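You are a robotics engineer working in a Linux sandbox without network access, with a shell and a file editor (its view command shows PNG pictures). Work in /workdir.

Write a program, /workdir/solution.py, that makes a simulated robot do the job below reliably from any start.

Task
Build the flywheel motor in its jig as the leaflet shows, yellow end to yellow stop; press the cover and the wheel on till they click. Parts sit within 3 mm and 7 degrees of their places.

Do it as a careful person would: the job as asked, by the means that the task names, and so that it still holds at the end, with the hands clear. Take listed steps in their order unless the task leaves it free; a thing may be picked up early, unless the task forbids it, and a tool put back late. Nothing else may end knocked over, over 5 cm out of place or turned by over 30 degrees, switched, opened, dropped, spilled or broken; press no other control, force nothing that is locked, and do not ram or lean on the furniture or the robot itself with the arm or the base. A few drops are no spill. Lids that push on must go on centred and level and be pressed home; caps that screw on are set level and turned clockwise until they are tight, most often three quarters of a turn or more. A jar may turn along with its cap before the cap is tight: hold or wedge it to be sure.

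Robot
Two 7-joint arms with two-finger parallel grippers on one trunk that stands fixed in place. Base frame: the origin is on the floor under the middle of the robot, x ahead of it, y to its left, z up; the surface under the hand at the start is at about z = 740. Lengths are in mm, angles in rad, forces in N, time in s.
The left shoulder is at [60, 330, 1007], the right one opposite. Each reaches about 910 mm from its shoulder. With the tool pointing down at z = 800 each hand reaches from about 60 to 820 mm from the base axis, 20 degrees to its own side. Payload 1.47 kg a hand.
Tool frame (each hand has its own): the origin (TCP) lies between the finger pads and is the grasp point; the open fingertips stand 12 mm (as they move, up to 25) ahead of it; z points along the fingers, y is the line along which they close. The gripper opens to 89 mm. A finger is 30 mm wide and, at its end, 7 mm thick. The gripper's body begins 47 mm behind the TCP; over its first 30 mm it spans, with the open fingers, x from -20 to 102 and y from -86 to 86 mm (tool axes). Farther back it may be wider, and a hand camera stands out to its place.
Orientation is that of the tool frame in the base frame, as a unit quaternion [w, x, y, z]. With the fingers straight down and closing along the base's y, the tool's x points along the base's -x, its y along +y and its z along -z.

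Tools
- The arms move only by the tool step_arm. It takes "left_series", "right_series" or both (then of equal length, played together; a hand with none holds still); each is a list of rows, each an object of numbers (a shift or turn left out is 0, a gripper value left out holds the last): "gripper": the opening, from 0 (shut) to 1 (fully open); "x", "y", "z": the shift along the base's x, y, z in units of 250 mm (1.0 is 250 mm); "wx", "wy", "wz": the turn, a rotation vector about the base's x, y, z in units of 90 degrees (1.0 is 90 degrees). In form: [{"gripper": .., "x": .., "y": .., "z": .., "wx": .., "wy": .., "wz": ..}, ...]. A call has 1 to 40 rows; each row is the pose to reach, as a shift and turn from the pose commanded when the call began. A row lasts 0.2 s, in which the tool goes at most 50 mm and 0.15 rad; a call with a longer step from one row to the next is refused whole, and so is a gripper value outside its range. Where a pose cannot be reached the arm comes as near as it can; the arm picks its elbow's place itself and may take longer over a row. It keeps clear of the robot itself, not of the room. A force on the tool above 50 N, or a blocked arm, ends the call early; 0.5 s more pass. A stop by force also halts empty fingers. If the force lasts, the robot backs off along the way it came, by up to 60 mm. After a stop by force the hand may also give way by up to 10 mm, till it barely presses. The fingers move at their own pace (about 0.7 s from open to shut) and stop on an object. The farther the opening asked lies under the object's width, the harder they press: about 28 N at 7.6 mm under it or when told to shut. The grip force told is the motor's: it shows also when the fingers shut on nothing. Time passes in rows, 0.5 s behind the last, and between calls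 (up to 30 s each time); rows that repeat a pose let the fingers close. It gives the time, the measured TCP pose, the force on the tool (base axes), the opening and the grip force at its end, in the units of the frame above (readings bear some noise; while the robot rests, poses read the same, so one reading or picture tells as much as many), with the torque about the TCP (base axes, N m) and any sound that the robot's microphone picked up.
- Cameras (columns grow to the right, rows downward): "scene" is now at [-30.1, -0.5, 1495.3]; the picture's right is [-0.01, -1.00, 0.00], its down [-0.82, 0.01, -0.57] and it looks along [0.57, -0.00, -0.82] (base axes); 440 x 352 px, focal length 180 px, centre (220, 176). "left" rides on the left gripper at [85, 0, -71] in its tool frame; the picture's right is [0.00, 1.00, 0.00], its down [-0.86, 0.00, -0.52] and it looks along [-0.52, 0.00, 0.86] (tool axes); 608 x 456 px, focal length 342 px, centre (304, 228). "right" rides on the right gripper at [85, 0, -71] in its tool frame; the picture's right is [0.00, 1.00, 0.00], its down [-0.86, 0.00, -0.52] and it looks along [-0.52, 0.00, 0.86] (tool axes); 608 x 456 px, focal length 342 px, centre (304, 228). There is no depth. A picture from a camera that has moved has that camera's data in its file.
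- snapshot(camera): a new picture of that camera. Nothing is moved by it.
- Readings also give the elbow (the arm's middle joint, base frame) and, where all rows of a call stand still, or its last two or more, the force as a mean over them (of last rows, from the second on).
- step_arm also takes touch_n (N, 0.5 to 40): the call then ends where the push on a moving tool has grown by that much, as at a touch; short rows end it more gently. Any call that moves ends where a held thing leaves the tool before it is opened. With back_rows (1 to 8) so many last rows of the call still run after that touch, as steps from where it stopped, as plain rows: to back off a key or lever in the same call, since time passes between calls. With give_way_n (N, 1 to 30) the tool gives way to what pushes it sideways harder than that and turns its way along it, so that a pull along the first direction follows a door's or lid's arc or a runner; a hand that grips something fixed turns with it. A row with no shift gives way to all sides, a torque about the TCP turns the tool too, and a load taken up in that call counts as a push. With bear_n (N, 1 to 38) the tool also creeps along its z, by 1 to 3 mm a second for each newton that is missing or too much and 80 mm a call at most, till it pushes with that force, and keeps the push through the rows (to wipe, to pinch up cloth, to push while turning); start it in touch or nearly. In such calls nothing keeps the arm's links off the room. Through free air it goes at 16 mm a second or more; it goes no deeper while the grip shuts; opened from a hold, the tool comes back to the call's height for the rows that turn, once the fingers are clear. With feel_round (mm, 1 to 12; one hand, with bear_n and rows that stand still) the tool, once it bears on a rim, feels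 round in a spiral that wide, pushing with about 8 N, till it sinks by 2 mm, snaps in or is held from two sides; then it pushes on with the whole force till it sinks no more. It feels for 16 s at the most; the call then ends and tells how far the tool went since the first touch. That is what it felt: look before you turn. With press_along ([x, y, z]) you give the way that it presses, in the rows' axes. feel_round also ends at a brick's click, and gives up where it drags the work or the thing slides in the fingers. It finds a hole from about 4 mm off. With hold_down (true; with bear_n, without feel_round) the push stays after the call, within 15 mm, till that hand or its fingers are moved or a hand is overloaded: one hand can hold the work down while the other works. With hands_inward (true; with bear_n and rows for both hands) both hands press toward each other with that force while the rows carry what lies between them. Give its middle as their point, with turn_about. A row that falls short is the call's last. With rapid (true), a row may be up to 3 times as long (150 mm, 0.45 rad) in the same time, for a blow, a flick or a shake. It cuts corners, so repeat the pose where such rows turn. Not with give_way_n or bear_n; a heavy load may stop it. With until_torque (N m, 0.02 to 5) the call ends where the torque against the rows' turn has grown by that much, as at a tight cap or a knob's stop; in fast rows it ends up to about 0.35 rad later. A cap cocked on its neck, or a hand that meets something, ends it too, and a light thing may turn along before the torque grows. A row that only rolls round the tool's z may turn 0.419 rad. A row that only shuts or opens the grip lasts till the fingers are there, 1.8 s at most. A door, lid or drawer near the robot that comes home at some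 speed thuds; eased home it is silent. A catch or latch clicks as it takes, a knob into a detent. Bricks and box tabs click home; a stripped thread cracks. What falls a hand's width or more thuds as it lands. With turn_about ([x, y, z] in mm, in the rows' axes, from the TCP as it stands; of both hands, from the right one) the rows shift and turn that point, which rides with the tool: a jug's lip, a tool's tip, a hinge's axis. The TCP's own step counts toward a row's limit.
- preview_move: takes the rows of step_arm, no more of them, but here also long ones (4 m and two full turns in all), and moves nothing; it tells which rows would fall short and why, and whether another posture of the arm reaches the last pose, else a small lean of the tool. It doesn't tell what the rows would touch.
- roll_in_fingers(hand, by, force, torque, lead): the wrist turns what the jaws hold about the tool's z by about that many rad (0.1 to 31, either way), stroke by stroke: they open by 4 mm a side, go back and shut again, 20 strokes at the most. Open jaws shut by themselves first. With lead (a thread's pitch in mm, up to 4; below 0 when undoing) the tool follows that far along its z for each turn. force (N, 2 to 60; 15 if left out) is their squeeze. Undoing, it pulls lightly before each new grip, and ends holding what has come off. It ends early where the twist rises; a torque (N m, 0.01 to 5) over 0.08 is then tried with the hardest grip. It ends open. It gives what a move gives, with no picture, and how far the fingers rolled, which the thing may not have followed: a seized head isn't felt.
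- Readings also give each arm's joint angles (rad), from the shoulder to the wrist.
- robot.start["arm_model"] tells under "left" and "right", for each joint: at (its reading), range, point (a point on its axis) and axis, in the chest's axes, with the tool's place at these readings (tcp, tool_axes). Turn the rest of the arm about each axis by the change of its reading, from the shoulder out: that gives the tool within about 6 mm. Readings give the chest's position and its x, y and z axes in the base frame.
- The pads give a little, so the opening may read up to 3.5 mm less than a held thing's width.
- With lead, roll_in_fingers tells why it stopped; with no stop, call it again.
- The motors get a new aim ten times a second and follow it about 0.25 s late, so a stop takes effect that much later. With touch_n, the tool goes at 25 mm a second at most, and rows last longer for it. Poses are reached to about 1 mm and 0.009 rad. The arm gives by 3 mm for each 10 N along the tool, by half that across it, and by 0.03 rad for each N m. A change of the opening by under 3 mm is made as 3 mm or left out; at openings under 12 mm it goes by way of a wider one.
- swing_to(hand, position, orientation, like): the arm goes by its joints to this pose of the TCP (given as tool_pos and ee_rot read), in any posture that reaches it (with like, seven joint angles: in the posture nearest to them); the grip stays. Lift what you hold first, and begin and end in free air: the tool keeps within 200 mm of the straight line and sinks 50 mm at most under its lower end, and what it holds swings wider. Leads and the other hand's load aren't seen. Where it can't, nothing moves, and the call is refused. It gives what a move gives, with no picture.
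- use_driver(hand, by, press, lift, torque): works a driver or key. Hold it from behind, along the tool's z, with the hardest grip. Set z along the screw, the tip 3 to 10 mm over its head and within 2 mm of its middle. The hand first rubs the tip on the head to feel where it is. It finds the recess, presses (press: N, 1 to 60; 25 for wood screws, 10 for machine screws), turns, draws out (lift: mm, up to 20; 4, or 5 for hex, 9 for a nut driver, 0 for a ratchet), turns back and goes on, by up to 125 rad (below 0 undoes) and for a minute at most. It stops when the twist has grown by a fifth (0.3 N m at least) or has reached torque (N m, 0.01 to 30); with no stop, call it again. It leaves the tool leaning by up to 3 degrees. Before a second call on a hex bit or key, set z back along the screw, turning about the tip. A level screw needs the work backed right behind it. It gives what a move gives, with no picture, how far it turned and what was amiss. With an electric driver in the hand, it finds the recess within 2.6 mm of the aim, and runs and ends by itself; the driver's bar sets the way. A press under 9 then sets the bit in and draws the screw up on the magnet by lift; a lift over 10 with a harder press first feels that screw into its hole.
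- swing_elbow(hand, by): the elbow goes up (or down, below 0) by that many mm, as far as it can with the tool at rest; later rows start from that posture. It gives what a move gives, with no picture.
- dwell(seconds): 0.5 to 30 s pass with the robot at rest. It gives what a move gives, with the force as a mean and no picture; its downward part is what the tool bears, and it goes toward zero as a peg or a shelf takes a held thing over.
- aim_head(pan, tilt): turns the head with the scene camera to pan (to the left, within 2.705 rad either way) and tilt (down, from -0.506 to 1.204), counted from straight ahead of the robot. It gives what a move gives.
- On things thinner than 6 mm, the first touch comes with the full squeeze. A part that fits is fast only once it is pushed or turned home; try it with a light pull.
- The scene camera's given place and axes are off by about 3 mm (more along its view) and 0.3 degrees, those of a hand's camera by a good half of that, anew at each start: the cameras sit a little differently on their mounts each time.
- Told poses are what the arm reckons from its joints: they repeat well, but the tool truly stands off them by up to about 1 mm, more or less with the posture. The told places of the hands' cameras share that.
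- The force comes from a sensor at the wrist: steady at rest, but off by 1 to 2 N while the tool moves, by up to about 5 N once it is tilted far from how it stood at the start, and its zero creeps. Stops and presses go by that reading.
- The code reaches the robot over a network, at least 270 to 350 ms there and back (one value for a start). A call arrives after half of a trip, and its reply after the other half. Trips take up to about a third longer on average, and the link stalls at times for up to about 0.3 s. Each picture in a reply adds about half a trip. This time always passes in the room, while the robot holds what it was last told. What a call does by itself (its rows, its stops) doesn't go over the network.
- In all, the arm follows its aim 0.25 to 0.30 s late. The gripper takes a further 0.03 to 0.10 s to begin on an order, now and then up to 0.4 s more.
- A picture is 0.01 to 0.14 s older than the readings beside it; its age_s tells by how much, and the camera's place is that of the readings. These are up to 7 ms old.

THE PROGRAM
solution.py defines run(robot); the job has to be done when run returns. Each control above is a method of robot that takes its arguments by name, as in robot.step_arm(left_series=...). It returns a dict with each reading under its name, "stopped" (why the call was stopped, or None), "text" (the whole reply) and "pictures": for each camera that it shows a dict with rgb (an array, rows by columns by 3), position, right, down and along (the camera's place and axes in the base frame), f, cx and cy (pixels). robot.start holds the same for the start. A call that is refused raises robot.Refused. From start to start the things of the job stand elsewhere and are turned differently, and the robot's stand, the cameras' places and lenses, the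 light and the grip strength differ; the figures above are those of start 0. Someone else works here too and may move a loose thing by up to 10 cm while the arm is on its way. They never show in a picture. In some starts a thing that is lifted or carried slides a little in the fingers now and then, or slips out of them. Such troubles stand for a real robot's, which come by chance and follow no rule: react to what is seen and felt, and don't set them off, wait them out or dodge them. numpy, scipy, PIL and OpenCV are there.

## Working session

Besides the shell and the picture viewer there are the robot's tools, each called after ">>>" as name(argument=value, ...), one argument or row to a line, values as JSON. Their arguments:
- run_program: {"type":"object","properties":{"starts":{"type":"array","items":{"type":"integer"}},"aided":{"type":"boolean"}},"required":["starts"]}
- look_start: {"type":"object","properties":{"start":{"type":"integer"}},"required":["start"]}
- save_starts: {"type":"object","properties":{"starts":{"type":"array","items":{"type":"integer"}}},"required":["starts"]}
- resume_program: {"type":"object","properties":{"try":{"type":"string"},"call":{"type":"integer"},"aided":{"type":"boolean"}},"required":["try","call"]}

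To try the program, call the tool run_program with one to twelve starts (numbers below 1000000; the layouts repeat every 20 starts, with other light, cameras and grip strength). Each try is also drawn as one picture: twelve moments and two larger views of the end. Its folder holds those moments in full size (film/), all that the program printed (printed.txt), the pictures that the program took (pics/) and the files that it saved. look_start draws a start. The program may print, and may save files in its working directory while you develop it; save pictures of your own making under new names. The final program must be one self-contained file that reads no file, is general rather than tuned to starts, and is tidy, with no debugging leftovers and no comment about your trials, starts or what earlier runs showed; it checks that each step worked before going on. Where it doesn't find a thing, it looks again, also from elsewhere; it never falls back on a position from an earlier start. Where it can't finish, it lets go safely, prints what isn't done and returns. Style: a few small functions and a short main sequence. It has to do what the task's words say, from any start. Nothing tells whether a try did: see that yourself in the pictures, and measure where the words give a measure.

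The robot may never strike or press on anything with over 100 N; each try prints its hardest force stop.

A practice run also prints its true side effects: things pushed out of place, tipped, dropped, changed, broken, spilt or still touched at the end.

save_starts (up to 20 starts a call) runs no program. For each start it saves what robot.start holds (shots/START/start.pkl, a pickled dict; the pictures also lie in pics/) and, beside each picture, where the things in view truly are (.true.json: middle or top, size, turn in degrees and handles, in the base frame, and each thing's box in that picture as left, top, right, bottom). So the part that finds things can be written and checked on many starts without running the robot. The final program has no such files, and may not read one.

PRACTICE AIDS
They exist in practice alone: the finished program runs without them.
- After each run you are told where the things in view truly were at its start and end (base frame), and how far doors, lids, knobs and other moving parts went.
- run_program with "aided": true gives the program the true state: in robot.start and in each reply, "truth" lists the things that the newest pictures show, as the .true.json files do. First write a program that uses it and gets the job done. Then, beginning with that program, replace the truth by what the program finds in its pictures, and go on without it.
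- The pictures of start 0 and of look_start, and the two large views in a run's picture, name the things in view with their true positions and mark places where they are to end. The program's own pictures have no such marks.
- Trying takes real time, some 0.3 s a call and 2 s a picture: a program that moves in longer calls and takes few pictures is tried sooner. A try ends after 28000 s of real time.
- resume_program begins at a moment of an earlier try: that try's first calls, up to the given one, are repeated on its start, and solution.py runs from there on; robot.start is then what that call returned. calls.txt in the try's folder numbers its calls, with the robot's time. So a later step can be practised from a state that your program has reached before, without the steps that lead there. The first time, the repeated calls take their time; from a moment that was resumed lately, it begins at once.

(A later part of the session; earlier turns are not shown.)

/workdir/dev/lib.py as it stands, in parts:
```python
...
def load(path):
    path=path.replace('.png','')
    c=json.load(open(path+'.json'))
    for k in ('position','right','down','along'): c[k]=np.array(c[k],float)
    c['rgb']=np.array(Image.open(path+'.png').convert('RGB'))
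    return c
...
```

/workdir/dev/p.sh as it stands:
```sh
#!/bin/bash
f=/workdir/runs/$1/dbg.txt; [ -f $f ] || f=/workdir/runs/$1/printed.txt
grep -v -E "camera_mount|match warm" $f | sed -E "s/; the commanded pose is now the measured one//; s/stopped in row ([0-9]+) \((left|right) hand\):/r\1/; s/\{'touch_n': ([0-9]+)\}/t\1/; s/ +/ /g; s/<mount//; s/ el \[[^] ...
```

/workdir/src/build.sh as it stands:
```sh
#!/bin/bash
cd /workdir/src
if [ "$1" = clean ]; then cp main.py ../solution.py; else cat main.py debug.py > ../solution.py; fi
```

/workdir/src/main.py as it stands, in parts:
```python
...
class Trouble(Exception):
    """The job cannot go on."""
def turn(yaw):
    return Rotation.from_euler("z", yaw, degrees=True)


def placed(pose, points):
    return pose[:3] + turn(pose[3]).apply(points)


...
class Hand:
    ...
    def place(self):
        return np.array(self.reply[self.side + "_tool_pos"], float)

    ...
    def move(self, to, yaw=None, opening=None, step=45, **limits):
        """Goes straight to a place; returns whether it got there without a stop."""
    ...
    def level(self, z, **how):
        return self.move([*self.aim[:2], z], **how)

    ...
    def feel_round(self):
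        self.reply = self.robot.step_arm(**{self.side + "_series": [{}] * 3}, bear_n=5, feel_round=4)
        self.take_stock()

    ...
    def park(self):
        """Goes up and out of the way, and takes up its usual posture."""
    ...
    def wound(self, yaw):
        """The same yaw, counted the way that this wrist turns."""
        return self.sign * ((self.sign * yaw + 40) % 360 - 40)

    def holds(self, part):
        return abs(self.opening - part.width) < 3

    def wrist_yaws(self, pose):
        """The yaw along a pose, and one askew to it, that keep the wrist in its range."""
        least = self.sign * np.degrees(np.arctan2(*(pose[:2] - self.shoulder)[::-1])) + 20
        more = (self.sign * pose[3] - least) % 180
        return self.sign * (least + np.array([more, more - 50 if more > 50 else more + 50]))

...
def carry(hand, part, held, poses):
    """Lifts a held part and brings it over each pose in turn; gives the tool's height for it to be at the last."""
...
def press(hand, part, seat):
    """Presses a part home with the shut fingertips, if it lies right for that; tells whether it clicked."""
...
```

```bash
cd /workdir; grep -E "^ *(2[2-6][0-9]|3[0-4][0-9]) |caught|insert|pick dr" runs/025_start126/dbg.txt | sed -E 's/ +/ /g; s/<mount//; s/ F \[[^]]*\]//' | cut -c1-330 | head -60; python3 - <<'EOF'
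import pickle
s=pickle.load(open('/workdir/shots/0/start.pkl','rb'))
for side in 'left','right':
    m=s['arm_model'][side]
    print(side, [j['range'] for j in (m['joints'] if 'joints' in m else m)])
EOF
```

```text
 45 l case:level<carry<insert to [556.5 304.1 803.9] yaw 170.7 err [0.1 0.2 0.1] op 54.0/28 q 0.4,0.4,-0.4,2.1,0.2,0.7,-0.3 el [ 288 1265] 
 49 l case:carry<insert to [629.6 59.5 803.9] yaw 270.0 err [-0.1 -0.6 0.2] op 54.0/28 q 0.9,0.8,-0.6,1.5,0.5,1.0,1.7 el [ 165 1177] 
 51 l case:carry<insert to [549.6 59.6 803.9] yaw 270.0 err [ 0. -0.3 -0.2] op 54.0/28 q 1.1,0.6,-0.6,1.8,0.5,0.8,1.8 el [ 169 1224] 
 57 l case:level<lower<insert to [549.6 59.6 770.9] yaw 270.0 err [ 0.2 -0.2 3.4] op 54.0/27 q 1.0,0.7,-0.6,1.8,0.5,0.8,1.8 el [ 161 1212] {'touch_n': 4} STOP stopped in row 22 (left hand): touch 
 insert case True
 98 r flywheel:level<carry<insert to [ 549.3 -179.9 821. ] yaw -90.0 err [-0.3 0.1 0.4] op 10.7/27 q 1.1,0.5,-0.9,2.0,0.5,0.8,-1.6 el [-196 1248] 
 102 r flywheel:carry<insert to [470. 94.6 821. ] yaw -90.0 err [-0. 1. 0.1] op 10.7/28 q 1.4,0.7,-0.7,1.7,0.6,1.0,-1.1 el [-119 1204] 
 104 r flywheel:carry<insert to [550. 94.6 821. ] yaw -90.0 err [0.1 0.5 0.3] op 10.7/28 q 1.2,0.9,-0.7,1.3,0.6,1.1,-1.1 el [-112 1161] 
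 110 r flywheel:level<lower<insert to [550. 94.6 782.6] yaw -90.0 err [ 0.4 -0.1 3.4] op 10.7/28 q 1.2,0.9,-0.7,1.4,0.6,1.1,-1.2 el [-104 1147] {'touch_n': 4} STOP stopped in row 27 (right hand): touch 
 insert flywheel True
 144 r first gear:carry<insert<moun to [633.1 71.7 819.7] yaw -90.0 err [-0. 0. 0.1] op 10.7/28 q 0.9,1.1,-0.7,0.9,0.7,1.3,-1.2 el [-124 1097] 
 146 r first gear:carry<insert<moun to [553.1 71.7 819.7] yaw -90.0 err [-0.1 -0.3 -0.1] op 10.7/28 q 1.2,0.9,-0.8,1.4,0.7,1.1,-1.3 el [-104 1160] 
 insert first gear True
 185 r second gear:carry<insert<mou to [468.7 49. 819.8] yaw -90.0 err [ 0.2 0.5 -0.3] op 10.7/28 q 3.0,-0.8,-2.1,1.8,-0.8,1.0,-0.3 el [-312 1193] 
 187 r second gear:carry<insert<mou to [548.7 49. 819.8] yaw -90.0 err [ 0.7 0.4 -0.1] op 10.7/28 q 3.1,-1.0,-2.0,1.5,-0.9,1.2,-0.4 el [-304 1140] 
 insert second gear True
 pick drive gear [ -0.32 0.18 -36.14 0. ]
 222 r drive gear:level<carry<inser to [ 555.1 -299.6 830.1] yaw -90.0 err [-0.2 -0. 0.1] op 8.0/28 q 2.0,-1.4,-1.5,2.0,-1.4,1.6,-0.7 el [-569 1067] 
 226 r drive gear:carry<insert<moun to [630.1 26.2 830.1] yaw -90.0 err [-1.1 -4.2 -0.1] op 8.0/28 q 3.1,-1.4,-1.6,1.1,-1.4,1.6,-0.5 el [-302 1048] ['right hand out of reach, approached as far as the arm can: row 14 (row 14: joint 1 at its end (1 is at the shoulder); short by 5.0 mm and 0.0 rad)']
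 228 r drive gear:carry<insert<moun to [550.1 26.3 830.1] yaw -90.0 err [-0.8 -0.7 -0. ] op 8.0/28 q 2.9,-1.4,-1.6,1.5,-1.4,1.6,-0.3 el [-351 1056] 
 232 r drive gear:level<lower<inser to [550.1 26.3 803.9] yaw -90.0 err [ 0.2 -0.4 6.2] op 8.0/28 q 2.9,-1.4,-1.6,1.5,-1.4,1.6,-0.3 el [-351 1044] {'touch_n': 4} STOP stopped in row 17 (right hand): touch 
 239 FEEL at [549.4 26. 810.1] [-0.5, 0.1, 0.8] 8.0 stopped in row 3 (right hand): it sank and bears again, or is held from two sides; the com ['the right tool went since the first touch: [-0.8, 0.2, 0.1]']
 240 r drive gear:level<caught<inse to [549.4 26. 812.1] yaw -90.5 err [ 0.2 -0.1 0. ] op 8.0/28 q 2.9,-1.4,-1.6,1.5,-1.4,1.6,-0.3 el [-353 1047] 
 243 r drive gear:caught<insert<mou to [553.4 26. 812.1] yaw -90.5 err [-1. 0.1 0.4] op 8.0/29 q 2.9,-1.4,-1.6,1.5,-1.4,1.6,-0.3 el [-351 1047] {'touch_n': 4} 
 245 r drive gear:caught<insert<mou to [549.4 26. 812.1] yaw -90.5 err [ 0.2 -0.3 0.5] op 8.0/28 q 2.9,-1.4,-1.6,1.5,-1.4,1.6,-0.3 el [-353 1048] 
 248 r drive gear:caught<insert<mou to [545.4 26. 812.1] yaw -90.5 err [ 1.6 -0.1 1.1] op 8.0/28 q 2.9,-1.4,-1.6,1.6,-1.4,1.6,-0.3 el [-355 1048] {'touch_n': 4} 
 249 r drive gear:caught<insert<mou to [549.4 26. 812.1] yaw -90.5 err [-0.1 0.2 -0.5] op 8.0/28 q 2.9,-1.4,-1.6,1.5,-1.4,1.6,-0.3 el [-352 1048] 
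 caught False
 insert drive gear False
 251 r drive gear:level<carry<lay_d to [549.4 26. 832.1] yaw -90.5 err [ 0. 0.3 -0.7] op 8.0/28 q 2.9,-1.4,-1.6,1.5,-1.4,1.6,-0.3 el [-351 1057] 
 255 r drive gear:carry<lay_down<mo to [ 554.9 -299.9 832.1] yaw -90.0 err [ 0.3 -0. 0. ] op 8.0/27 q 2.0,-1.5,-1.5,2.0,-1.4,1.6,-0.7 el [-572 1047] 
 263 r drive gear:level<lower<lay_d to [ 554.9 -299.9 777.5] yaw -90.0 err [0.4 0.5 5.6] op 8.0/28 q 2.0,-1.5,-1.6,2.0,-1.5,1.6,-0.7 el [-574 1028] {'touch_n': 4} STOP stopped in row 36 (right hand): touch 
 265 r drive gear:grip<release<moun to [ 554.9 -299.9 783.1] yaw -90.0 err [0.4 0.6 0. ] op 18.9/0 q 2.0,-1.5,-1.6,2.0,-1.5,1.6,-0.7 el [-574 1029] 
 267 r drive gear:level<travel<sear to [ 554.9 -299.9 850. ] yaw -90.0 err [-0.1 0.5 -0.3] op 18.9/0 q 2.0,-1.4,-1.4,2.0,-1.4,1.6,-0.7 el [-570 1056] 
 269 r drive gear:travel<search<loc to [ 562.9 -180.8 1000. ] yaw -90.0 err [-0.2 0.5 0.4] op 88.8/0 q 2.4,-1.2,-1.3,1.7,-1.2,1.8,-0.6 el [-479 1130] 
 pick drive gear [ -0.54 0.22 -36.29 0. ]
 294 r drive gear:carry<insert<moun to [630.1 26. 830.3] yaw -90.1 err [-0.2 -5. -0.2] op 8.0/28 q 3.1,-1.4,-1.6,1.1,-1.4,1.6,-0.5 el [-300 1049] ['right hand out of reach, approached as far as the arm can: row 14 (row 14: joint 1 at its end (1 is at the shoulder); short by 5.0 mm and 0.0 rad)']
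 297 r drive gear:carry<insert<moun to [550.1 26.1 830.3] yaw -90.0 err [-0.9 0.5 0.6] op 8.0/28 q 2.9,-1.4,-1.6,1.5,-1.4,1.6,-0.3 el [-352 1057] 
 300 r drive gear:level<lower<inser to [550.1 26.1 804.1] yaw -90.0 err [-0.2 -0.4 10. ] op 8.0/28 q 2.9,-1.4,-1.6,1.5,-1.4,1.6,-0.3 el [-353 1050] {'touch_n': 4} STOP stopped in row 14 (right hand): touch 
 303 FEEL at [549.1 25.3 807.3] [-0.8, 0.1, 0.7] 8.0 stopped in row 3 (right hand): it sank and bears again, or is held from two sides; the com ['the right tool went since the first touch: [-0.6, -0.5, -6.7]']
 insert drive gear True
 305 r drive gear:grip<release<moun to [549.1 25.3 807.3] yaw -90.1 err [0. 0. 0.] op 18.9/0 q 2.9,-1.4,-1.6,1.5,-1.4,1.5,-0.3 el [-355 1048] 
 306 r collar:level<travel<survey to [549.1 25.3 850. ] yaw -90.1 err [0.3 0.4 0.2] op 18.9/0 q 2.9,-1.4,-1.5,1.5,-1.4,1.6,-0.3 el [-350 1069] 
 308 r collar:travel<survey to [549.5 71.8 850. ] yaw -90.0 err [0.1 0. 0. ] op 88.4/0 q 3.1,-1.4,-1.6,1.3,-1.4,1.6,-0.3 el [-303 1068] 
 311 r collar:travel<search<locate to [ 562.9 -180.8 1000. ] yaw -90.0 err [-0.3 0. 0.1] op 88.4/0 q 2.4,-1.2,-1.2,1.6,-1.2,1.9,-0.6 el [-478 1122] 
 314 r collar:travel<search<locate to [ 462.9 -180.8 1000. ] yaw -90.0 err [-0.3 0.3 -0.2] op 88.4/0 q 2.2,-1.3,-1.1,2.0,-1.1,1.9,-0.4 el [-524 1115] 
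 317 r collar:travel<inspect<locate to [ 482.9 -240.8 850. ] yaw -40.0 err [ 0.3 0.2 -0.6] op 88.4/0 q 2.0,-1.6,-1.3,2.2,-1.4,1.8,-1.3 el [-572 1012] 
 319 r collar:travel<inspect<locate to [ 482.9 -240.8 814. ] yaw -40.0 err [0.1 0. 0.3] op 88.4/0 q 2.0,-1.6,-1.4,2.2,-1.5,1.7,-1.3 el [-575 997] 
 322 r collar:inspect<locate to [ 482.9 -240.8 814.1] yaw -90.0 err [ 0.1 0. -0.3] op 88.4/0 q 2.0,-1.6,-1.4,2.2,-1.5,1.7,-0.5 el [-576 1003] 
 325 r collar:straddle<pick to [ 483.4 -240.4 814.1] yaw -90.0 err [-0. -0.4 -0.2] op 26.5/0 q 2.0,-1.6,-1.4,2.2,-1.5,1.7,-0.5 el [-576 1003] 
 329 r collar:level<straddle<pick to [ 483.4 -240.4 773.7] yaw -90.0 err [ 0.4 0. -0.1] op 26.5/0 q 2.0,-1.6,-1.5,2.3,-1.6,1.7,-0.5 el [-577 987] {'touch_n': 5} 
 330 r collar:grip<pick to [ 483.4 -240.4 773.7] yaw -90.0 err [ 0.4 0. -0.1] op 12.8/28 q 2.0,-1.6,-1.5,2.3,-1.6,1.7,-0.5 el [-577 987] 
 333 r collar:level<carry<insert to [ 483.4 -240.4 831.2] yaw -90.0 err [ 0.5 0.1 -0.1] op 12.8/28 q 2.0,-1.6,-1.4,2.2,-1.5,1.7,-0.5 el [-575 1009] 
 338 r collar:carry<insert to [470. 94.2 831.2] yaw -90.0 err [ 0.1 -0.1 -0.4] op 12.8/28 q 3.0,-1.5,-1.5,1.6,-1.5,1.7,-0.1 el [-315 1035] 
 339 r collar:carry<insert to [550. 94.2 831.2] yaw -90.0 err [-37.1 -1.1 0. ] op 12.8/28 q 3.1,-1.4,-1.6,1.4,-1.4,1.6,-0.2 el [-301 1066] ['right hand out of reach, approached as far as the arm can: row 3 (row 3: joint 1 at its end (1 is at the shoulder); short by 18.0 mm and 0.0 rad)']
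 345 r collar:level<lower<insert to [512.9 93.1 795. ] yaw -90.0 err [-1. 0. -0.3] op 12.8/28 q 3.1,-1.5,-1.6,1.5,-1.4,1.6,-0.2 el [-301 1039] {'touch_n': 4} 
 insert collar True
 347 r collar:grip<release to [512.9 93.1 795. ] yaw -90.0 err [-0.9 0. -0.3] op 23.9/0 q 3.1,-1.5,-1.6,1.5,-1.4,1.6,-0.2 el [-301 1039] 
 348 r :level<park to [512.9 93.1 850. ] yaw -90.5 err [ 1.1 -1.8 -17.9] op 23.9/0 q 3.1,-1.3,-1.6,1.4,-1.3,1.6,-0.2 el [-300 1069] ['right hand out of reach, approached as far as the arm can: row 2 (row 2: joint 1 at its end (1 is at the shoulder); short by 18.0 mm and 0.0 rad)']
 387 l cover:level<carry<insert to [406.9 92.1 845.6] yaw 115.8 err [ 0.5 -0.3 0.3] op 47.2/28 q 0.7,0.0,-0.1,2.4,0.0,0.7,-0.5 el [ 295 1298] Traceback (most recent call last):
  File "<stdin>", line 5, in <module>
TypeError: string indices must be integers, not 'str'
```

```bash
cd /workdir; cat dev/arm.py | head -60; grep -l "out of reach" runs/0{18,19,20,21,22,23,24,25}_*/dbg.txt 2>/dev/null | wc -l; grep -h "out of reach" runs/02[0-5]_*/dbg.txt | sed -E 's/ +/ /g; s/ F \[[^]]*\]//' | cut -c1-260 | head -20
```

```text
import numpy as np, json, time, pickle
from scipy.spatial.transform import Rotation as Rot

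def quat_R(q): return Rot.from_quat([q[1],q[2],q[3],q[0]])
DOWN = quat_R([0,0,1,0])
def pose(yaw=0, pitch=0):
    return Rot.from_euler('z',yaw,degrees=True)*Rot.from_euler('y',-pitch,degrees=True)*DOWN
def tip(op): return 25.3-55+np.sqrt(55**2-(op/2-9)**2)
def rz(v,yaw): return Rot.from_euler('z',yaw,degrees=True).apply(v)
LOG=[]
class Arm:
    def __init__(s, robot, side, turn=0):
        s.robot=robot; s.side=side; s.r=robot.start; s.sync(); s.turn=turn
        s.turn=s.turn+((s.yaw-s.turn+180)%360-180)
    def sync(s): s.aim=s.p; s.aimR=s.R
    @property
    def p(s): return np.array(s.r[s.side+'_tool_pos'])
    @property
    def R(s): return quat_R(s.r[s.side+'_ee_rot'])
    @property
    def yaw(s):
        v=s.R.apply([-1,0,0]); return np.degrees(np.arctan2(v[1],v[0]))
    def show(s,tag=''):
        r=s.r;k=s.side+'_'
        extra=[l for l in r['text'].split('\n') if not l.startswith(('left_','right_','time_s','chest','head pan','left joints','right joints','stopped'))]
        tilt=np.degrees(s.R.apply([0,0,1])[:2])
        print(tag,s.side[0],'t',r['time_s'],'p',s.p,'yaw %.1f'%s.yaw,'tilt',np.round(tilt,1),'F',r[k+'wrist_force'],'T',r[k+'torque'],'op',r[k+'opening'],r[k+'grasp_force'],'q',np.round(r[k+'joint angles'],1),(r['stopped'] or '').replace('the force on the tool changed by as much as was asked','touch')[:260],extra)
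    def go(s,p=None,yaw=None,grip=None,step=45,hold=0,pitch=0,tag='',**kw):
        p=s.aim if p is None else np.array(p,float); yaw=s.turn if yaw is None else yaw
        d=p-s.aim
        n=int(max(1,np.ceil(np.linalg.norm(d)/step),np.ceil((abs(yaw-s.turn)+abs(pitch))/8)))
        rows=[]
        for k in range(1,n+1+hold):
            a=min(1,k/n); w=(pose(s.turn+(yaw-s.turn)*a,pitch*a)*s.aimR.inv()).as_rotvec()
            row=dict(zip(('x','y','z','wx','wy','wz'),[float(v) for v in np.r_[d*a/250,w/(np.pi/2)]]))
            if grip is not None: row['gripper']=float(grip/89)
            rows.append(row)
        s.r=s.robot.step_arm(**{s.side+'_series':rows},**kw)
        s.aim=p; s.aimR=pose(yaw,pitch); s.turn=yaw
        if "row's line" in (s.r['stopped'] or ''):
            u=d/np.linalg.norm(d); s.aim=p+u*((s.p-p)@u)
        elif s.r['stopped'] or 'bear_n' in kw: s.sync()
        s.show(tag+str(np.round(p,1)))
        return s.r
    def exact(s,p,yaw=None,**kw):
        s.go(np.array(p)+[0,0,8],yaw,**kw)
        s.go(p,step=4,tag=' fin')
    def down(s,dz,**kw): return s.go(s.aim-[0,0,dz],**kw)
    def grip(s,mm): s.go(grip=mm,tag='grip %s'%mm)
    def dwell(s,t=0.5): s.r=s.robot.dwell(seconds=t); s.show('dwell')
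    def snap(s,tag):
        r=s.robot.snapshot(camera=s.side)
        c=dict(r['pictures'][s.side]); c['tool']=s.p; c['q']=s.r[s.side+'_ee_rot']; c['opening']=s.r[s.side+'_opening']; c['side']=s.side; c['tag']=tag
        LOG.append(c); dump()
        return c
def dump(): pickle.dump(LOG,open('log.pkl','wb'))
3
 249 r drive gear:carry<insert<put_ to [679.9 93.6 830.6] yaw -246.7 err [ -8.1 -43.6 0.3] op 8.0 q 0.7,1.4,-1.0,0.3,1.0,1.6,1.6 el [-185 1029] ['right hand out of reach, approached as far as the arm can: row 22 (row 22: the arm is stretched; short by 4.0 mm a
 96 r flywheel:carry<insert<mount to [629.6 145. 820.5] yaw -89.7 err [ -5.1 -26.5 -0.5] op 10.9/29 q 0.7,1.3,-0.4,0.4,0.4,1.5,-1.0 el [-145 1030] ['right hand out of reach, approached as far as the arm can: row 8 (row 8: the arm is stretched; short by 4.0 mm 
 226 r drive gear:carry<insert<moun to [630.1 26.2 830.1] yaw -90.0 err [-1.1 -4.2 -0.1] op 8.0/28 q 3.1,-1.4,-1.6,1.1,-1.4,1.6,-0.5 el [-302 1048] ['right hand out of reach, approached as far as the arm can: row 14 (row 14: joint 1 at its end (1 is at the sho
 294 r drive gear:carry<insert<moun to [630.1 26. 830.3] yaw -90.1 err [-0.2 -5. -0.2] op 8.0/28 q 3.1,-1.4,-1.6,1.1,-1.4,1.6,-0.5 el [-300 1049] ['right hand out of reach, approached as far as the arm can: row 14 (row 14: joint 1 at its end (1 is at the shoul
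 339 r collar:carry<insert<mount to [550. 94.2 831.2] yaw -90.0 err [-37.1 -1.1 0. ] op 12.8/28 q 3.1,-1.4,-1.6,1.4,-1.4,1.6,-0.2 el [-301 1066] ['right hand out of reach, approached as far as the arm can: row 3 (row 3: joint 1 at its end (1 is at the shoulder
 348 r :level<park to [512.9 93.1 850. ] yaw -90.5 err [ 1.1 -1.8 -17.9] op 23.9/0 q 3.1,-1.3,-1.6,1.4,-1.3,1.6,-0.2 el [-300 1069] ['right hand out of reach, approached as far as the arm can: row 2 (row 2: joint 1 at its end (1 is at the shoulder); short by 1
```

```bash
cd /workdir; grep -h "FEEL" runs/0*/dbg.txt | sed -E 's/.*\] [0-9.]+ (stopped in row [0-9]+ \((left|right) hand\): )?//; s/\[.the.*//; s/\[\]//' | sort | uniq -c; echo; grep -h -B6 "  caught" runs/0*/dbg.txt | grep -E "caught<.*touch_n|  caught" | sed -E 's/ +/ /g; s/<mount//; s/ q [-0-9.,]+ el \[[^]]*\]//; s/to \[[^]]*\]//; s/stopped in row//; s/\{.touch_n.: 4\}//; s/(left|right) hand//' | cut -c1-120 | head -90; python3 - <<'EOF'
import pickle
s=pickle.load(open('/workdir/shots/0/start.pkl','rb'))
print(str(s['arm_model']['right'])[:900])
EOF
```

```text
     27  
     35 it sank and bears again, or is held from two sides; the com 
      7 it sank and bears again, or is held from two sides; the comm 

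 97 l case:caught<insert<put_on  yaw 89.3 err [ 4. -0.3 -1.7] F [0.6, -0.7, 0.1] op 54.4  STOP  5 (): touch 
 101 l case:caught<insert<put_on  yaw 89.3 err [-3.3 -0.4 -1.5] F [-0.7, -0.3, 0.1] op 54.4  STOP  8 (): touch 
 caught True
 1035 r wheel:caught<insert<insert  yaw -90.6 err [-0.7 -0.6 -1.4] F [-0.2, 0.0, 3.6] op 46.4  
 1040 r wheel:caught<insert<insert  yaw -90.6 err [ 0.8 -0.6 -1.5] F [1.0, 0.0, 4.9] op 46.4  
 caught False
 942 l cover:caught<insert<insert  yaw 89.8 err [ 0.2 1.7 -1.8] F [1.3, 0.2, 2.9] op 47.3  
 946 l cover:caught<insert<insert  yaw 89.8 err [-1.6 0.9 -1.8] F [-0.9, 0.0, 3.7] op 47.3  
 caught False
 1026 l cover:caught<insert<insert  yaw 89.2 err [-1.1 -0.1 -1.9] F [0.9, 0.2, 2.6] op 47.3  
 1032 l cover:caught<insert<insert  yaw 89.7 err [ 0.6 1.1 -1.6] F [0.6, 0.2, -0.2] op 47.3  
 caught False
 1112 l cover:caught<insert<insert  yaw 89.6 err [-0.6 0.2 -1.3] F [1.0, 0.6, 2.8] op 47.3  
 1117 l cover:caught<insert<insert  yaw 89.6 err [-2.2 -0.1 -1.1] F [-0.7, -0.2, 3.7] op 47.3  
 caught False
 1197 l cover:caught<insert<insert  yaw 89.1 err [-0.3 0.8 -1.6] F [0.9, 0.0, 2.9] op 47.3  
 1202 l cover:caught<insert<insert  yaw 89.1 err [-1.1 0.1 -1.9] F [0.0, -0.6, 3.2] op 47.3  
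 caught False
 1283 l cover:caught<insert<insert  yaw 89.4 err [ 0.4 1.2 -1.8] F [1.6, 0.3, 3.3] op 47.3  
 1287 l cover:caught<insert<insert  yaw 89.4 err [-1.7 0.2 -1.6] F [-1.1, -0.1, 4.4] op 47.3  
 caught False
 1369 l cover:caught<insert<insert  yaw 90.0 err [-0.4 -0.2 -1.7] F [1.0, 0.1, 2.9] op 47.3  
 1373 l cover:caught<insert<insert  yaw 89.8 err [-2.9 -1.1 -1.6] F [-0.7, -0.2, 3.6] op 47.3  
 caught False
 1454 l cover:caught<insert<insert  yaw 90.0 err [-0.5 0.4 -2. ] F [0.4, 0.7, 3.1] op 47.3  
 1458 l cover:caught<insert<insert  yaw 90.0 err [-1.8 -0.3 -1.9] F [-0.9, -0.3, 3.5] op 47.3  
 caught False
 243 r drive gear:caught<insert<mou  yaw -90.5 err [-1. 0.1 0.4] F [-2.7, -0.7, 0.6] op 8.0/29  
 248 r drive gear:caught<insert<mou  yaw -90.5 err [ 1.6 -0.1 1.1] F [2.8, 0.6, 1.5] op 8.0/28  
 caught False
 472 l cover:caught<insert  yaw 269.4 err [-3.9 0. -1.6] F [-0.3, -0.7, 0.5] op 47.3/28  STOP  7 (): touch 
 476 l cover:caught<insert  yaw 269.4 err [ 2.1 -0.1 -1.9] F [1.4, -0.7, 0.6] op 47.3/28  STOP  9 (): touch 
 caught True
{'at': [1.29259, -0.7182, -0.72658, 2.16054, -0.45326, 1.5612, -2.43386], 'range': [[-3.05433, 3.05433], [-2.02458, 2.05949], [-3.05433, 3.05433], [-0.05236, 3.15905], [-3.05433, 3.05433], [-1.65806, 3.10669], [-3.05433, 3.05433]], 'point': [[60.0, -330.0, 0.0], [60.0, -330.0, 0.0], [7.1, -515.4, 220.6], [48.7, -496.6, 246.4], [331.5, -299.2, 312.7], [331.5, -299.2, 312.7], [389.3, -249.9, 215.7]], 'axis': [[0.0, 0.0, 1.0], [-0.9616, 0.2746, 0.0], [-0.1807, -0.6328, 0.753], [-0.5813, 0.6862, 0.4372], [0.7598, 0.65, -0.01], [-0.6501, 0.7599, -0.0008], [0.0002, -0.0008, -1.0]], 'slides': [False, False, False, False, False, False, False], 'tcp': [389.3, -250.0, 65.9], 'tool_axes': [[-1.0, 0.0, -0.0002], [0.0, 1.0, -0.0008], [0.0002,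 -0.0008, -1.0]]}
```

```bash
cd /workdir; for r in runs/025_start*; do echo $r; grep -E " r [a-z ]+:level<lower" $r/dbg.txt | sed -E 's/.* r ([a-z ]{3}).* q ([-0-9.,]+) el.*/\2/' | cut -d, -f1,2 | tr '\n' ' '; echo -n " | "; grep -E " l [a-z ]+:level<lower" $r/dbg.txt | sed -E 's/.* l ([a-z ]{3}).* q ([-0-9.,]+) el.*/\2/' | cut -d, -f1,2 | tr '\n' ' '; echo; done;  grep -E "^ *1[4-8][0-9] r" runs/025_start126/dbg.txt | sed -E 's/ +/ /g; s/<mount//; s/ F \[[^]]*\]//; s/ err \[[^]]*\]//' | cut -c1-150
```

```text
runs/025_start120
1.2,0.8 3.0,-1.0 2.9,-1.0 2.8,-1.0 3.0,-1.2 1.3,0.8  | 0.6,0.6 1.0,0.7 
runs/025_start121
1.1,0.7 1.2,0.7 1.3,0.8 2.8,-0.7 3.0,-0.9 1.2,0.6  | 1.2,0.9 0.7,0.7 
runs/025_start122
1.3,0.6 2.8,-0.6 2.6,-0.6 2.4,-0.8 2.6,-1.1 1.2,0.4  | 1.3,0.8 0.7,0.7 
runs/025_start123
0.6,0.8 0.6,0.8 0.6,0.7 0.7,0.7 0.8,0.8 1.0,0.8  | 0.9,0.8 1.0,0.8 
runs/025_start124
0.9,0.9 1.0,0.9 1.0,0.8 1.0,0.8 1.0,0.9 1.0,0.8  | 0.6,0.8 0.6,0.7 
runs/025_start125
1.0,1.0 1.0,0.9 1.1,0.9 1.1,0.8 1.1,1.0 1.1,0.8  | 0.6,0.5 0.5,0.5 
runs/025_start126
1.2,0.9 1.2,0.9 3.1,-1.1 2.9,-1.4 2.0,-1.5 2.9,-1.4 3.1,-1.5 1.2,0.8  | 1.0,0.7 0.7,0.5 
runs/025_start127
1.3,0.7 1.4,0.7 2.9,-0.8 2.8,-0.8 3.0,-0.9 1.3,0.6  | 0.5,0.5 0.9,0.5 0.5,0.5 
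runs/025_start128
1.0,1.0 1.0,1.0 1.0,0.9 1.0,0.9 1.0,1.0 1.0,0.9  | 0.4,0.5 1.1,0.9 0.6,0.7 
runs/025_start129
1.2,0.7 2.8,-0.8 2.8,-0.7 2.6,-0.7 2.8,-0.8 1.1,0.5  | 1.1,0.9 1.0,0.8 
runs/025_start130
1.1,0.8 1.2,0.8 1.2,0.8 1.3,0.8 3.1,-1.0 1.1,0.7  | 1.2,0.8 1.1,0.7 
runs/025_start131
1.2,0.8 1.2,0.8 3.0,-0.9 2.9,-0.9 3.1,-1.0 1.2,0.7  | 0.5,0.6 0.7,0.6 
 141 r first gear:level<carry<inser to [ 554.4 -239.4 819.7] yaw -90.0 op 10.7/28 q 1.1,0.6,-1.0,2.1,0.6,0.9,-1.8 el [-186 1240] 
 144 r first gear:carry<insert<moun to [633.1 71.7 819.7] yaw -90.0 op 10.7/28 q 0.9,1.1,-0.7,0.9,0.7,1.3,-1.2 el [-124 1097] 
 146 r first gear:carry<insert<moun to [553.1 71.7 819.7] yaw -90.0 op 10.7/28 q 1.2,0.9,-0.8,1.4,0.7,1.1,-1.3 el [-104 1160] 
 152 r first gear:level<lower<inser to [553.1 71.7 788.6] yaw -90.0 op 10.7/28 q 1.2,0.9,-0.8,1.4,0.7,1.1,-1.3 el [-100 1150] {'touch_n': 4} STOP stop
 154 r first gear:grip<release<moun to [553.1 71.7 791.6] yaw -90.0 op 22.1/0 q 1.2,0.9,-0.8,1.4,0.7,1.1,-1.3 el [-100 1150] 
 155 r second gear:level<travel<sur to [553.1 71.7 850. ] yaw -90.0 op 22.1/0 q 1.2,0.9,-0.8,1.4,0.6,1.2,-1.2 el [-113 1173] 
 157 r second gear:travel<survey<mo to [549.5 71.8 850. ] yaw -90.0 op 88.8/0 q 1.2,0.8,-0.8,1.4,0.6,1.2,-1.2 el [-113 1175] 
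 160 r second gear:travel<search<lo to [ 562.9 -180.8 1000. ] yaw -90.0 op 88.8/0 q 1.3,0.3,-1.2,1.7,0.3,1.3,-1.5 el [-229 1275] 
 162 r second gear:travel<search<lo to [ 462.9 -180.8 1000. ] yaw -90.0 op 88.8/0 q 1.6,-0.4,-1.1,2.1,-0.3,1.2,-0.9 el [-409 1290] 
 166 r second gear:travel<inspect<l to [ 480.9 -185.8 850. ] yaw -40.0 op 88.8/0 q 2.2,-0.4,-1.8,2.3,-0.5,0.8,-1.7 el [-404 1273] 
 167 r second gear:travel<inspect<l to [ 480.9 -185.8 814. ] yaw -40.0 op 88.8/0 q 2.3,-0.5,-1.9,2.3,-0.6,0.8,-1.6 el [-410 1261] 
 171 r second gear:inspect<locate<m to [ 480.9 -185.9 813.9] yaw -90.0 op 88.8/0 q 2.4,-0.3,-2.1,2.3,-0.5,0.7,-0.9 el [-378 1274] 
 173 r second gear:straddle<pick<mo to [ 481.3 -185.1 813.9] yaw -90.0 op 24.8/0 q 2.4,-0.3,-2.1,2.3,-0.5,0.7,-0.9 el [-378 1274] 
 177 r second gear:level<straddle<p to [ 481.3 -185.1 775.3] yaw -90.0 op 24.8/0 q 2.5,-0.4,-2.2,2.3,-0.6,0.6,-0.8 el [-384 1258] {'touch_n': 5} 
 179 r second gear:grip<pick to [ 481.3 -185.1 775.3] yaw -90.0 op 10.7/28 q 2.5,-0.4,-2.2,2.3,-0.6,0.6,-0.8 el [-384 1258] 
 182 r second gear:level<carry<inse to [ 481.3 -185.1 819.8] yaw -90.0 op 10.7/28 q 2.4,-0.3,-2.1,2.3,-0.4,0.7,-0.9 el [-375 1276] 
 185 r second gear:carry<insert<mou to [468.7 49. 819.8] yaw -90.0 op 10.7/28 q 3.0,-0.8,-2.1,1.8,-0.8,1.0,-0.3 el [-312 1193] 
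 187 r second gear:carry<insert<mou to [548.7 49. 819.8] yaw -90.0 op 10.7/28 q 3.1,-1.0,-2.0,1.5,-0.9,1.2,-0.4 el [-304 1140] 
```

```bash
cd /workdir/src; cat > ed.py <<'EOF'
import sys
class Ed:
    def __init__(s, path='/workdir/src/main.py'): s.path = path; s.s = open(path).read()
    def rep(s, a, b, n=1):
        assert s.s.count(a) == n, (a, s.s.count(a)); s.s = s.s.replace(a, b)
    def between(s, a, b, new):
        i = s.s.index(a); j = s.s.index(b, i) if b else len(s.s); s.s = s.s[:i] + new + s.s[j:]
    def save(s):
        import ast; ast.parse(s.s); open(s.path, 'w').write(s.s)
EOF
python3 - <<'EOF'
from ed import Ed
e = Ed()
e.rep('''        raise Trouble(f"the {part.name} is not to be found")
    return found
''', '''        raise Trouble(f"the {part.name} is not to be found")
    hand.park()
    return found
''')
e.between('def carry(', 'def press(', '''def carry(hand, part, held, poses):
    """Lifts a held part and brings it over each pose in turn; tells whether it is over the last."""
    high = max(part.clear - held[2], hand.aim[2] + 20)
    hand.level(high, step=10)
    for pose in poses:
        yaw = hand.wound(pose[3] - held[3])
        arrived = hand.holds(part) and hand.move([*(pose[:3] - turn(yaw).apply(held[:3]))[:2], high], yaw, step=25)
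    return arrived and hand.holds(part)


def lower(hand, z):
    """Lowers the hand gently; tells whether it touched, at the height z or above."""
    return not hand.level(z - 5, step=1.5, touch_n=4)


def caught(hand):
    """Whether what the hand holds is caught from both sides, as on its pin or in its pocket."""
    hand.level(hand.aim[2] + 2)
    middle, blocked = hand.aim, []
    for side in 7, -7:
        blocked.append(not hand.move(middle + turn(hand.yaw).apply([0, side, 0]), step=0.5, touch_n=3.5))
        hand.move(middle)
    return all(blocked)


def insert(hand, part, held, seat):
    """Brings a held part in from the side and feels it into its seat; tells whether it got there."""
    side, z = np.sign(turn(-seat[3]).apply(hand.place - seat[:3])[1]), seat[2] - held[2]
    if not (carry(hand, part, held, [np.r_[placed(seat, [0, 80 * side, 0]), seat[3]], seat]) and lower(hand, z)):
        return False
    for _ in range(3):
        before = hand.place[2]
        if before < z + 2 or not hand.holds(part):
            break
        hand.feel_round()
        if hand.place[2] > before - 1:
            break
    # A part that has slid down in the fingers is seated with the hand still high.
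    return hand.holds(part) and (hand.place[2] < z + 2 or caught(hand))


def lay_down(hand, part, held, spot):
    """Lays a part down at spot; tells whether it was held all the way."""
    if hand.holds(part):
        carry(hand, part, np.r_[held[:3], 0], [np.r_[spot[:3], hand.wrist_yaws(spot)[0]]])
    if hand.holds(part):
        lower(hand, spot[2] - held[2])
    return hand.holds(part)


''')
e.save()
EOF
./build.sh; cd ..; dev/p.sh 025_start127 | awk '/left the tool/,/insert case True/' | cut -c1-150 | head -60
```

```text
 52 l case:carry<insert to [580.4 9.4 803.8] yaw 269.8 err [ 0.1 0.3 -0.3] F [0.2, 0.0, -0.1] op 0.0/23 STOP r24 the held thing left the tool 
 insert case False
 lay_down case False
 53 l case:level<travel<inspect to [580.5 9.7 850. ] yaw 269.8 err [ 0.1 0.1 -0.2] F [-0.2, 0.4, 0.0] op 0.0/23 
 61 l case:travel<inspect<locate to [580.5 9.7 850. ] yaw 39.8 err [0.3 0.3 0.3] F [0.2, 0.0, -0.2] op 88.9/0 
 look 6 case:inspect<locate TRUE [582 36 761] foot 740 yaw -108 tilt 8
 64 l case:inspect<locate to [580.6 9.8 850.1] yaw 89.8 err [-0.6 -0.4 0.1] F [0.1, 0.1, -0.2] op 88.9/0 
 look 7 case:inspect<locate TRUE [582 36 761] foot 740 yaw -108 tilt 8
 fit_boxes case [580.22 36.46 742.89 72.21] 0.61
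 fit_boxes case [580.43 36.41 742.9 71.97] 0.56
 measure case [580.43 36.41 742.9 71.97]
 70 l case:travel<inspect<locate to [580.4 36.4 850. ] yaw 22.0 err [ 0.3 -0.1 0.3] F [0.2, 0.1, -0.1] op 88.9/0 
 72 l case:travel<inspect<locate to [580.4 36.4 812.9] yaw 22.0 err [-0.1 0.1 -0.1] F [0.0, 0.1, 0.0] op 88.9/0 
 look 8 case:inspect<locate TRUE [582 36 761] foot 740 yaw -108 tilt 8
 75 l case:inspect<locate to [580.4 36.4 812.9] yaw 72.0 err [ 0. -0.2 -0.2] F [-0.1, 0.2, 0.4] op 88.9/0 
 look 9 case:inspect<locate TRUE [582 36 761] foot 740 yaw -108 tilt 8
 fit_boxes case [579.7 33.57 745. 73.03] 0.47
 fit_boxes case [580.15 35.99 743.08 72.32] 0.59
 measure case [580.15 35.99 743.08 72.32]
 78 l case:straddle<pick to [580.1 36. 812.9] yaw 72.3 err [ 0.3 0.3 -0.2] F [0.1, 0.1, -0.1] op 68.0/0 
 83 l case:level<straddle<pick to [580.1 36. 766.8] yaw 72.3 err [ 0.3 -0.5 1.8] F [-1.3, 0.9, 2.9] op 68.4/1 t5 
 straddle case True
 85 l case:grip<pick to [580.1 36. 766.8] yaw 72.4 err [ 1.3 -1.1 3.1] F [1.3, -0.4, 3.2] op 37.2/28 
 pick case None
 86 l case:grip<release to [581.4 34.9 769.9] yaw 72.4 err [-0.6 1.3 -3.1] F [1.9, 0.2, 0.5] op 48.4/0 
 88 l case:level<travel<inspect to [580.8 36.2 850. ] yaw 72.4 err [-0.9 0.3 -0.1] F [0.0, 0.1, -0.1] op 48.4/0 
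 91 l case:travel<inspect<locate to [580.8 36.2 850. ] yaw 22.4 err [-1. -0.6 0. ] F [0.0, 0.1, -0.1] op 88.4/0 
 look 10 case:inspect<locate TRUE [595 31 755] foot 740 yaw -106 tilt 0
 94 l case:inspect<locate to [580.4 36. 850. ] yaw 72.4 err [-0.2 0. 0.4] F [0.1, 0.2, -0.1] op 88.4/0 
 look 11 case:inspect<locate TRUE [595 31 755] foot 740 yaw -106 tilt 0
 fit_boxes case [594.58 30.54 740.76 74.51] 0.71
 fit_boxes case [594.59 30.53 740.74 74.53] 0.7
 measure case [594.59 30.53 740.74 74.53]
 99 l case:travel<inspect<locate to [594.6 30.5 850. ] yaw 24.5 err [-0.9 -0. -0.1] F [0.1, 0.3, -0.2] op 88.4/0 
 101 l case:travel<inspect<locate to [594.6 30.5 810.7] yaw 24.5 err [-0.6 -0.4 -0.2] F [0.1, 0.2, -0.4] op 88.4/0 
 look 12 case:inspect<locate TRUE [595 31 755] foot 740 yaw -106 tilt 0
 104 l case:inspect<locate to [594.4 30.4 810.6] yaw 74.5 err [ 0. -0.1 0.1] F [-0.1, 0.2, -0.2] op 88.4/0 
 look 13 case:inspect<locate TRUE [595 31 755] foot 740 yaw -106 tilt 0
 fit_boxes case [594.98 30.56 740.26 74.47] 0.72
 fit_boxes case [594.99 30.55 740.26 74.47] 0.73
 measure case [594.99 30.55 740.26 74.47]
 108 l case:straddle<pick to [595. 30.6 810.6] yaw 74.5 err [ 0.3 -0.3 0.3] F [-0.3, 0.4, -0.1] op 67.5/0 
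 112 l case:level<straddle<pick to [595. 30.6 764. ] yaw 74.5 err [-0.2 0.2 0.2] F [0.0, 0.0, 0.0] op 67.5/0 t5 
 straddle case True
 114 l case:grip<pick to [595. 30.6 764. ] yaw 74.5 err [-0.2 0.2 0.2] F [0.0, 0.5, -0.1] op 53.9/28 
 pick case [ -0.19 -0. -23.94 0. ]
 116 l case:level<carry<lay_down to [595. 30.6 803.9] yaw 74.5 err [-0.3 0.4 0.2] F [0.1, 0.0, -0.9] op 53.9/28 
 119 l case:carry<lay_down to [572.4 229.3 803.9] yaw 103.0 err [-0.3 -0.1 0.3] F [0.2, 0.2, -0.6] op 53.9/28 
 126 l case:level<lower<lay_down to [572.4 229.3 760.9] yaw 103.0 err [0.7 0.2 3.2] F [-0.1, 0.2, 0.4] op 53.9/27 t4 STOP r30 touch 
 lay_down case True
 128 l case:grip<release to [572.4 229.3 764.1] yaw 103.0 err [0.8 0.1 0. ] F [0.2, 0.1, -0.2] op 64.9/0 
 129 l case:level<travel<search to [572.4 229.3 850. ] yaw 103.0 err [ 1.1 -0. -0.1] F [0.2, 0.1, -0.4] op 64.9/0 
 132 l case:travel<search<locate to [ 529.8 159.6 1000. ] yaw 90.0 err [-0.1 0.1 0.4] F [0.2, 0.1, -0.3] op 88.9/0 
 look 14 case:search<locate TRUE [573 229 755] foot 740 yaw -77 tilt 0
 134 l case:travel<search<locate to [ 429.8 159.6 1000. ] yaw 90.0 err [0.3 0.1 0.3] F [0.2, 0.1, -0.3] op 88.9/0 
 look 15 case:search<locate TRUE [573 229 755] foot 740 yaw -77 tilt 0
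 search case [573.4 228.77 740. 105. ]
 137 l case:travel<inspect<locate to [573.4 228.8 850. ] yaw 55.0 err [ 0.2 0.3 -0.2] F [0.2, 0.3, -0.2] op 88.9/0 
 139 l case:travel<inspect<locate to [573.4 228.8 810. ] yaw 55.0 err [ 0.5 0.2 -0.2] F [0.1, 0.1, 0.0] op 88.9/0 
 look 16 case:inspect<locate TRUE [573 229 755] foot 740 yaw -77 tilt 0
```

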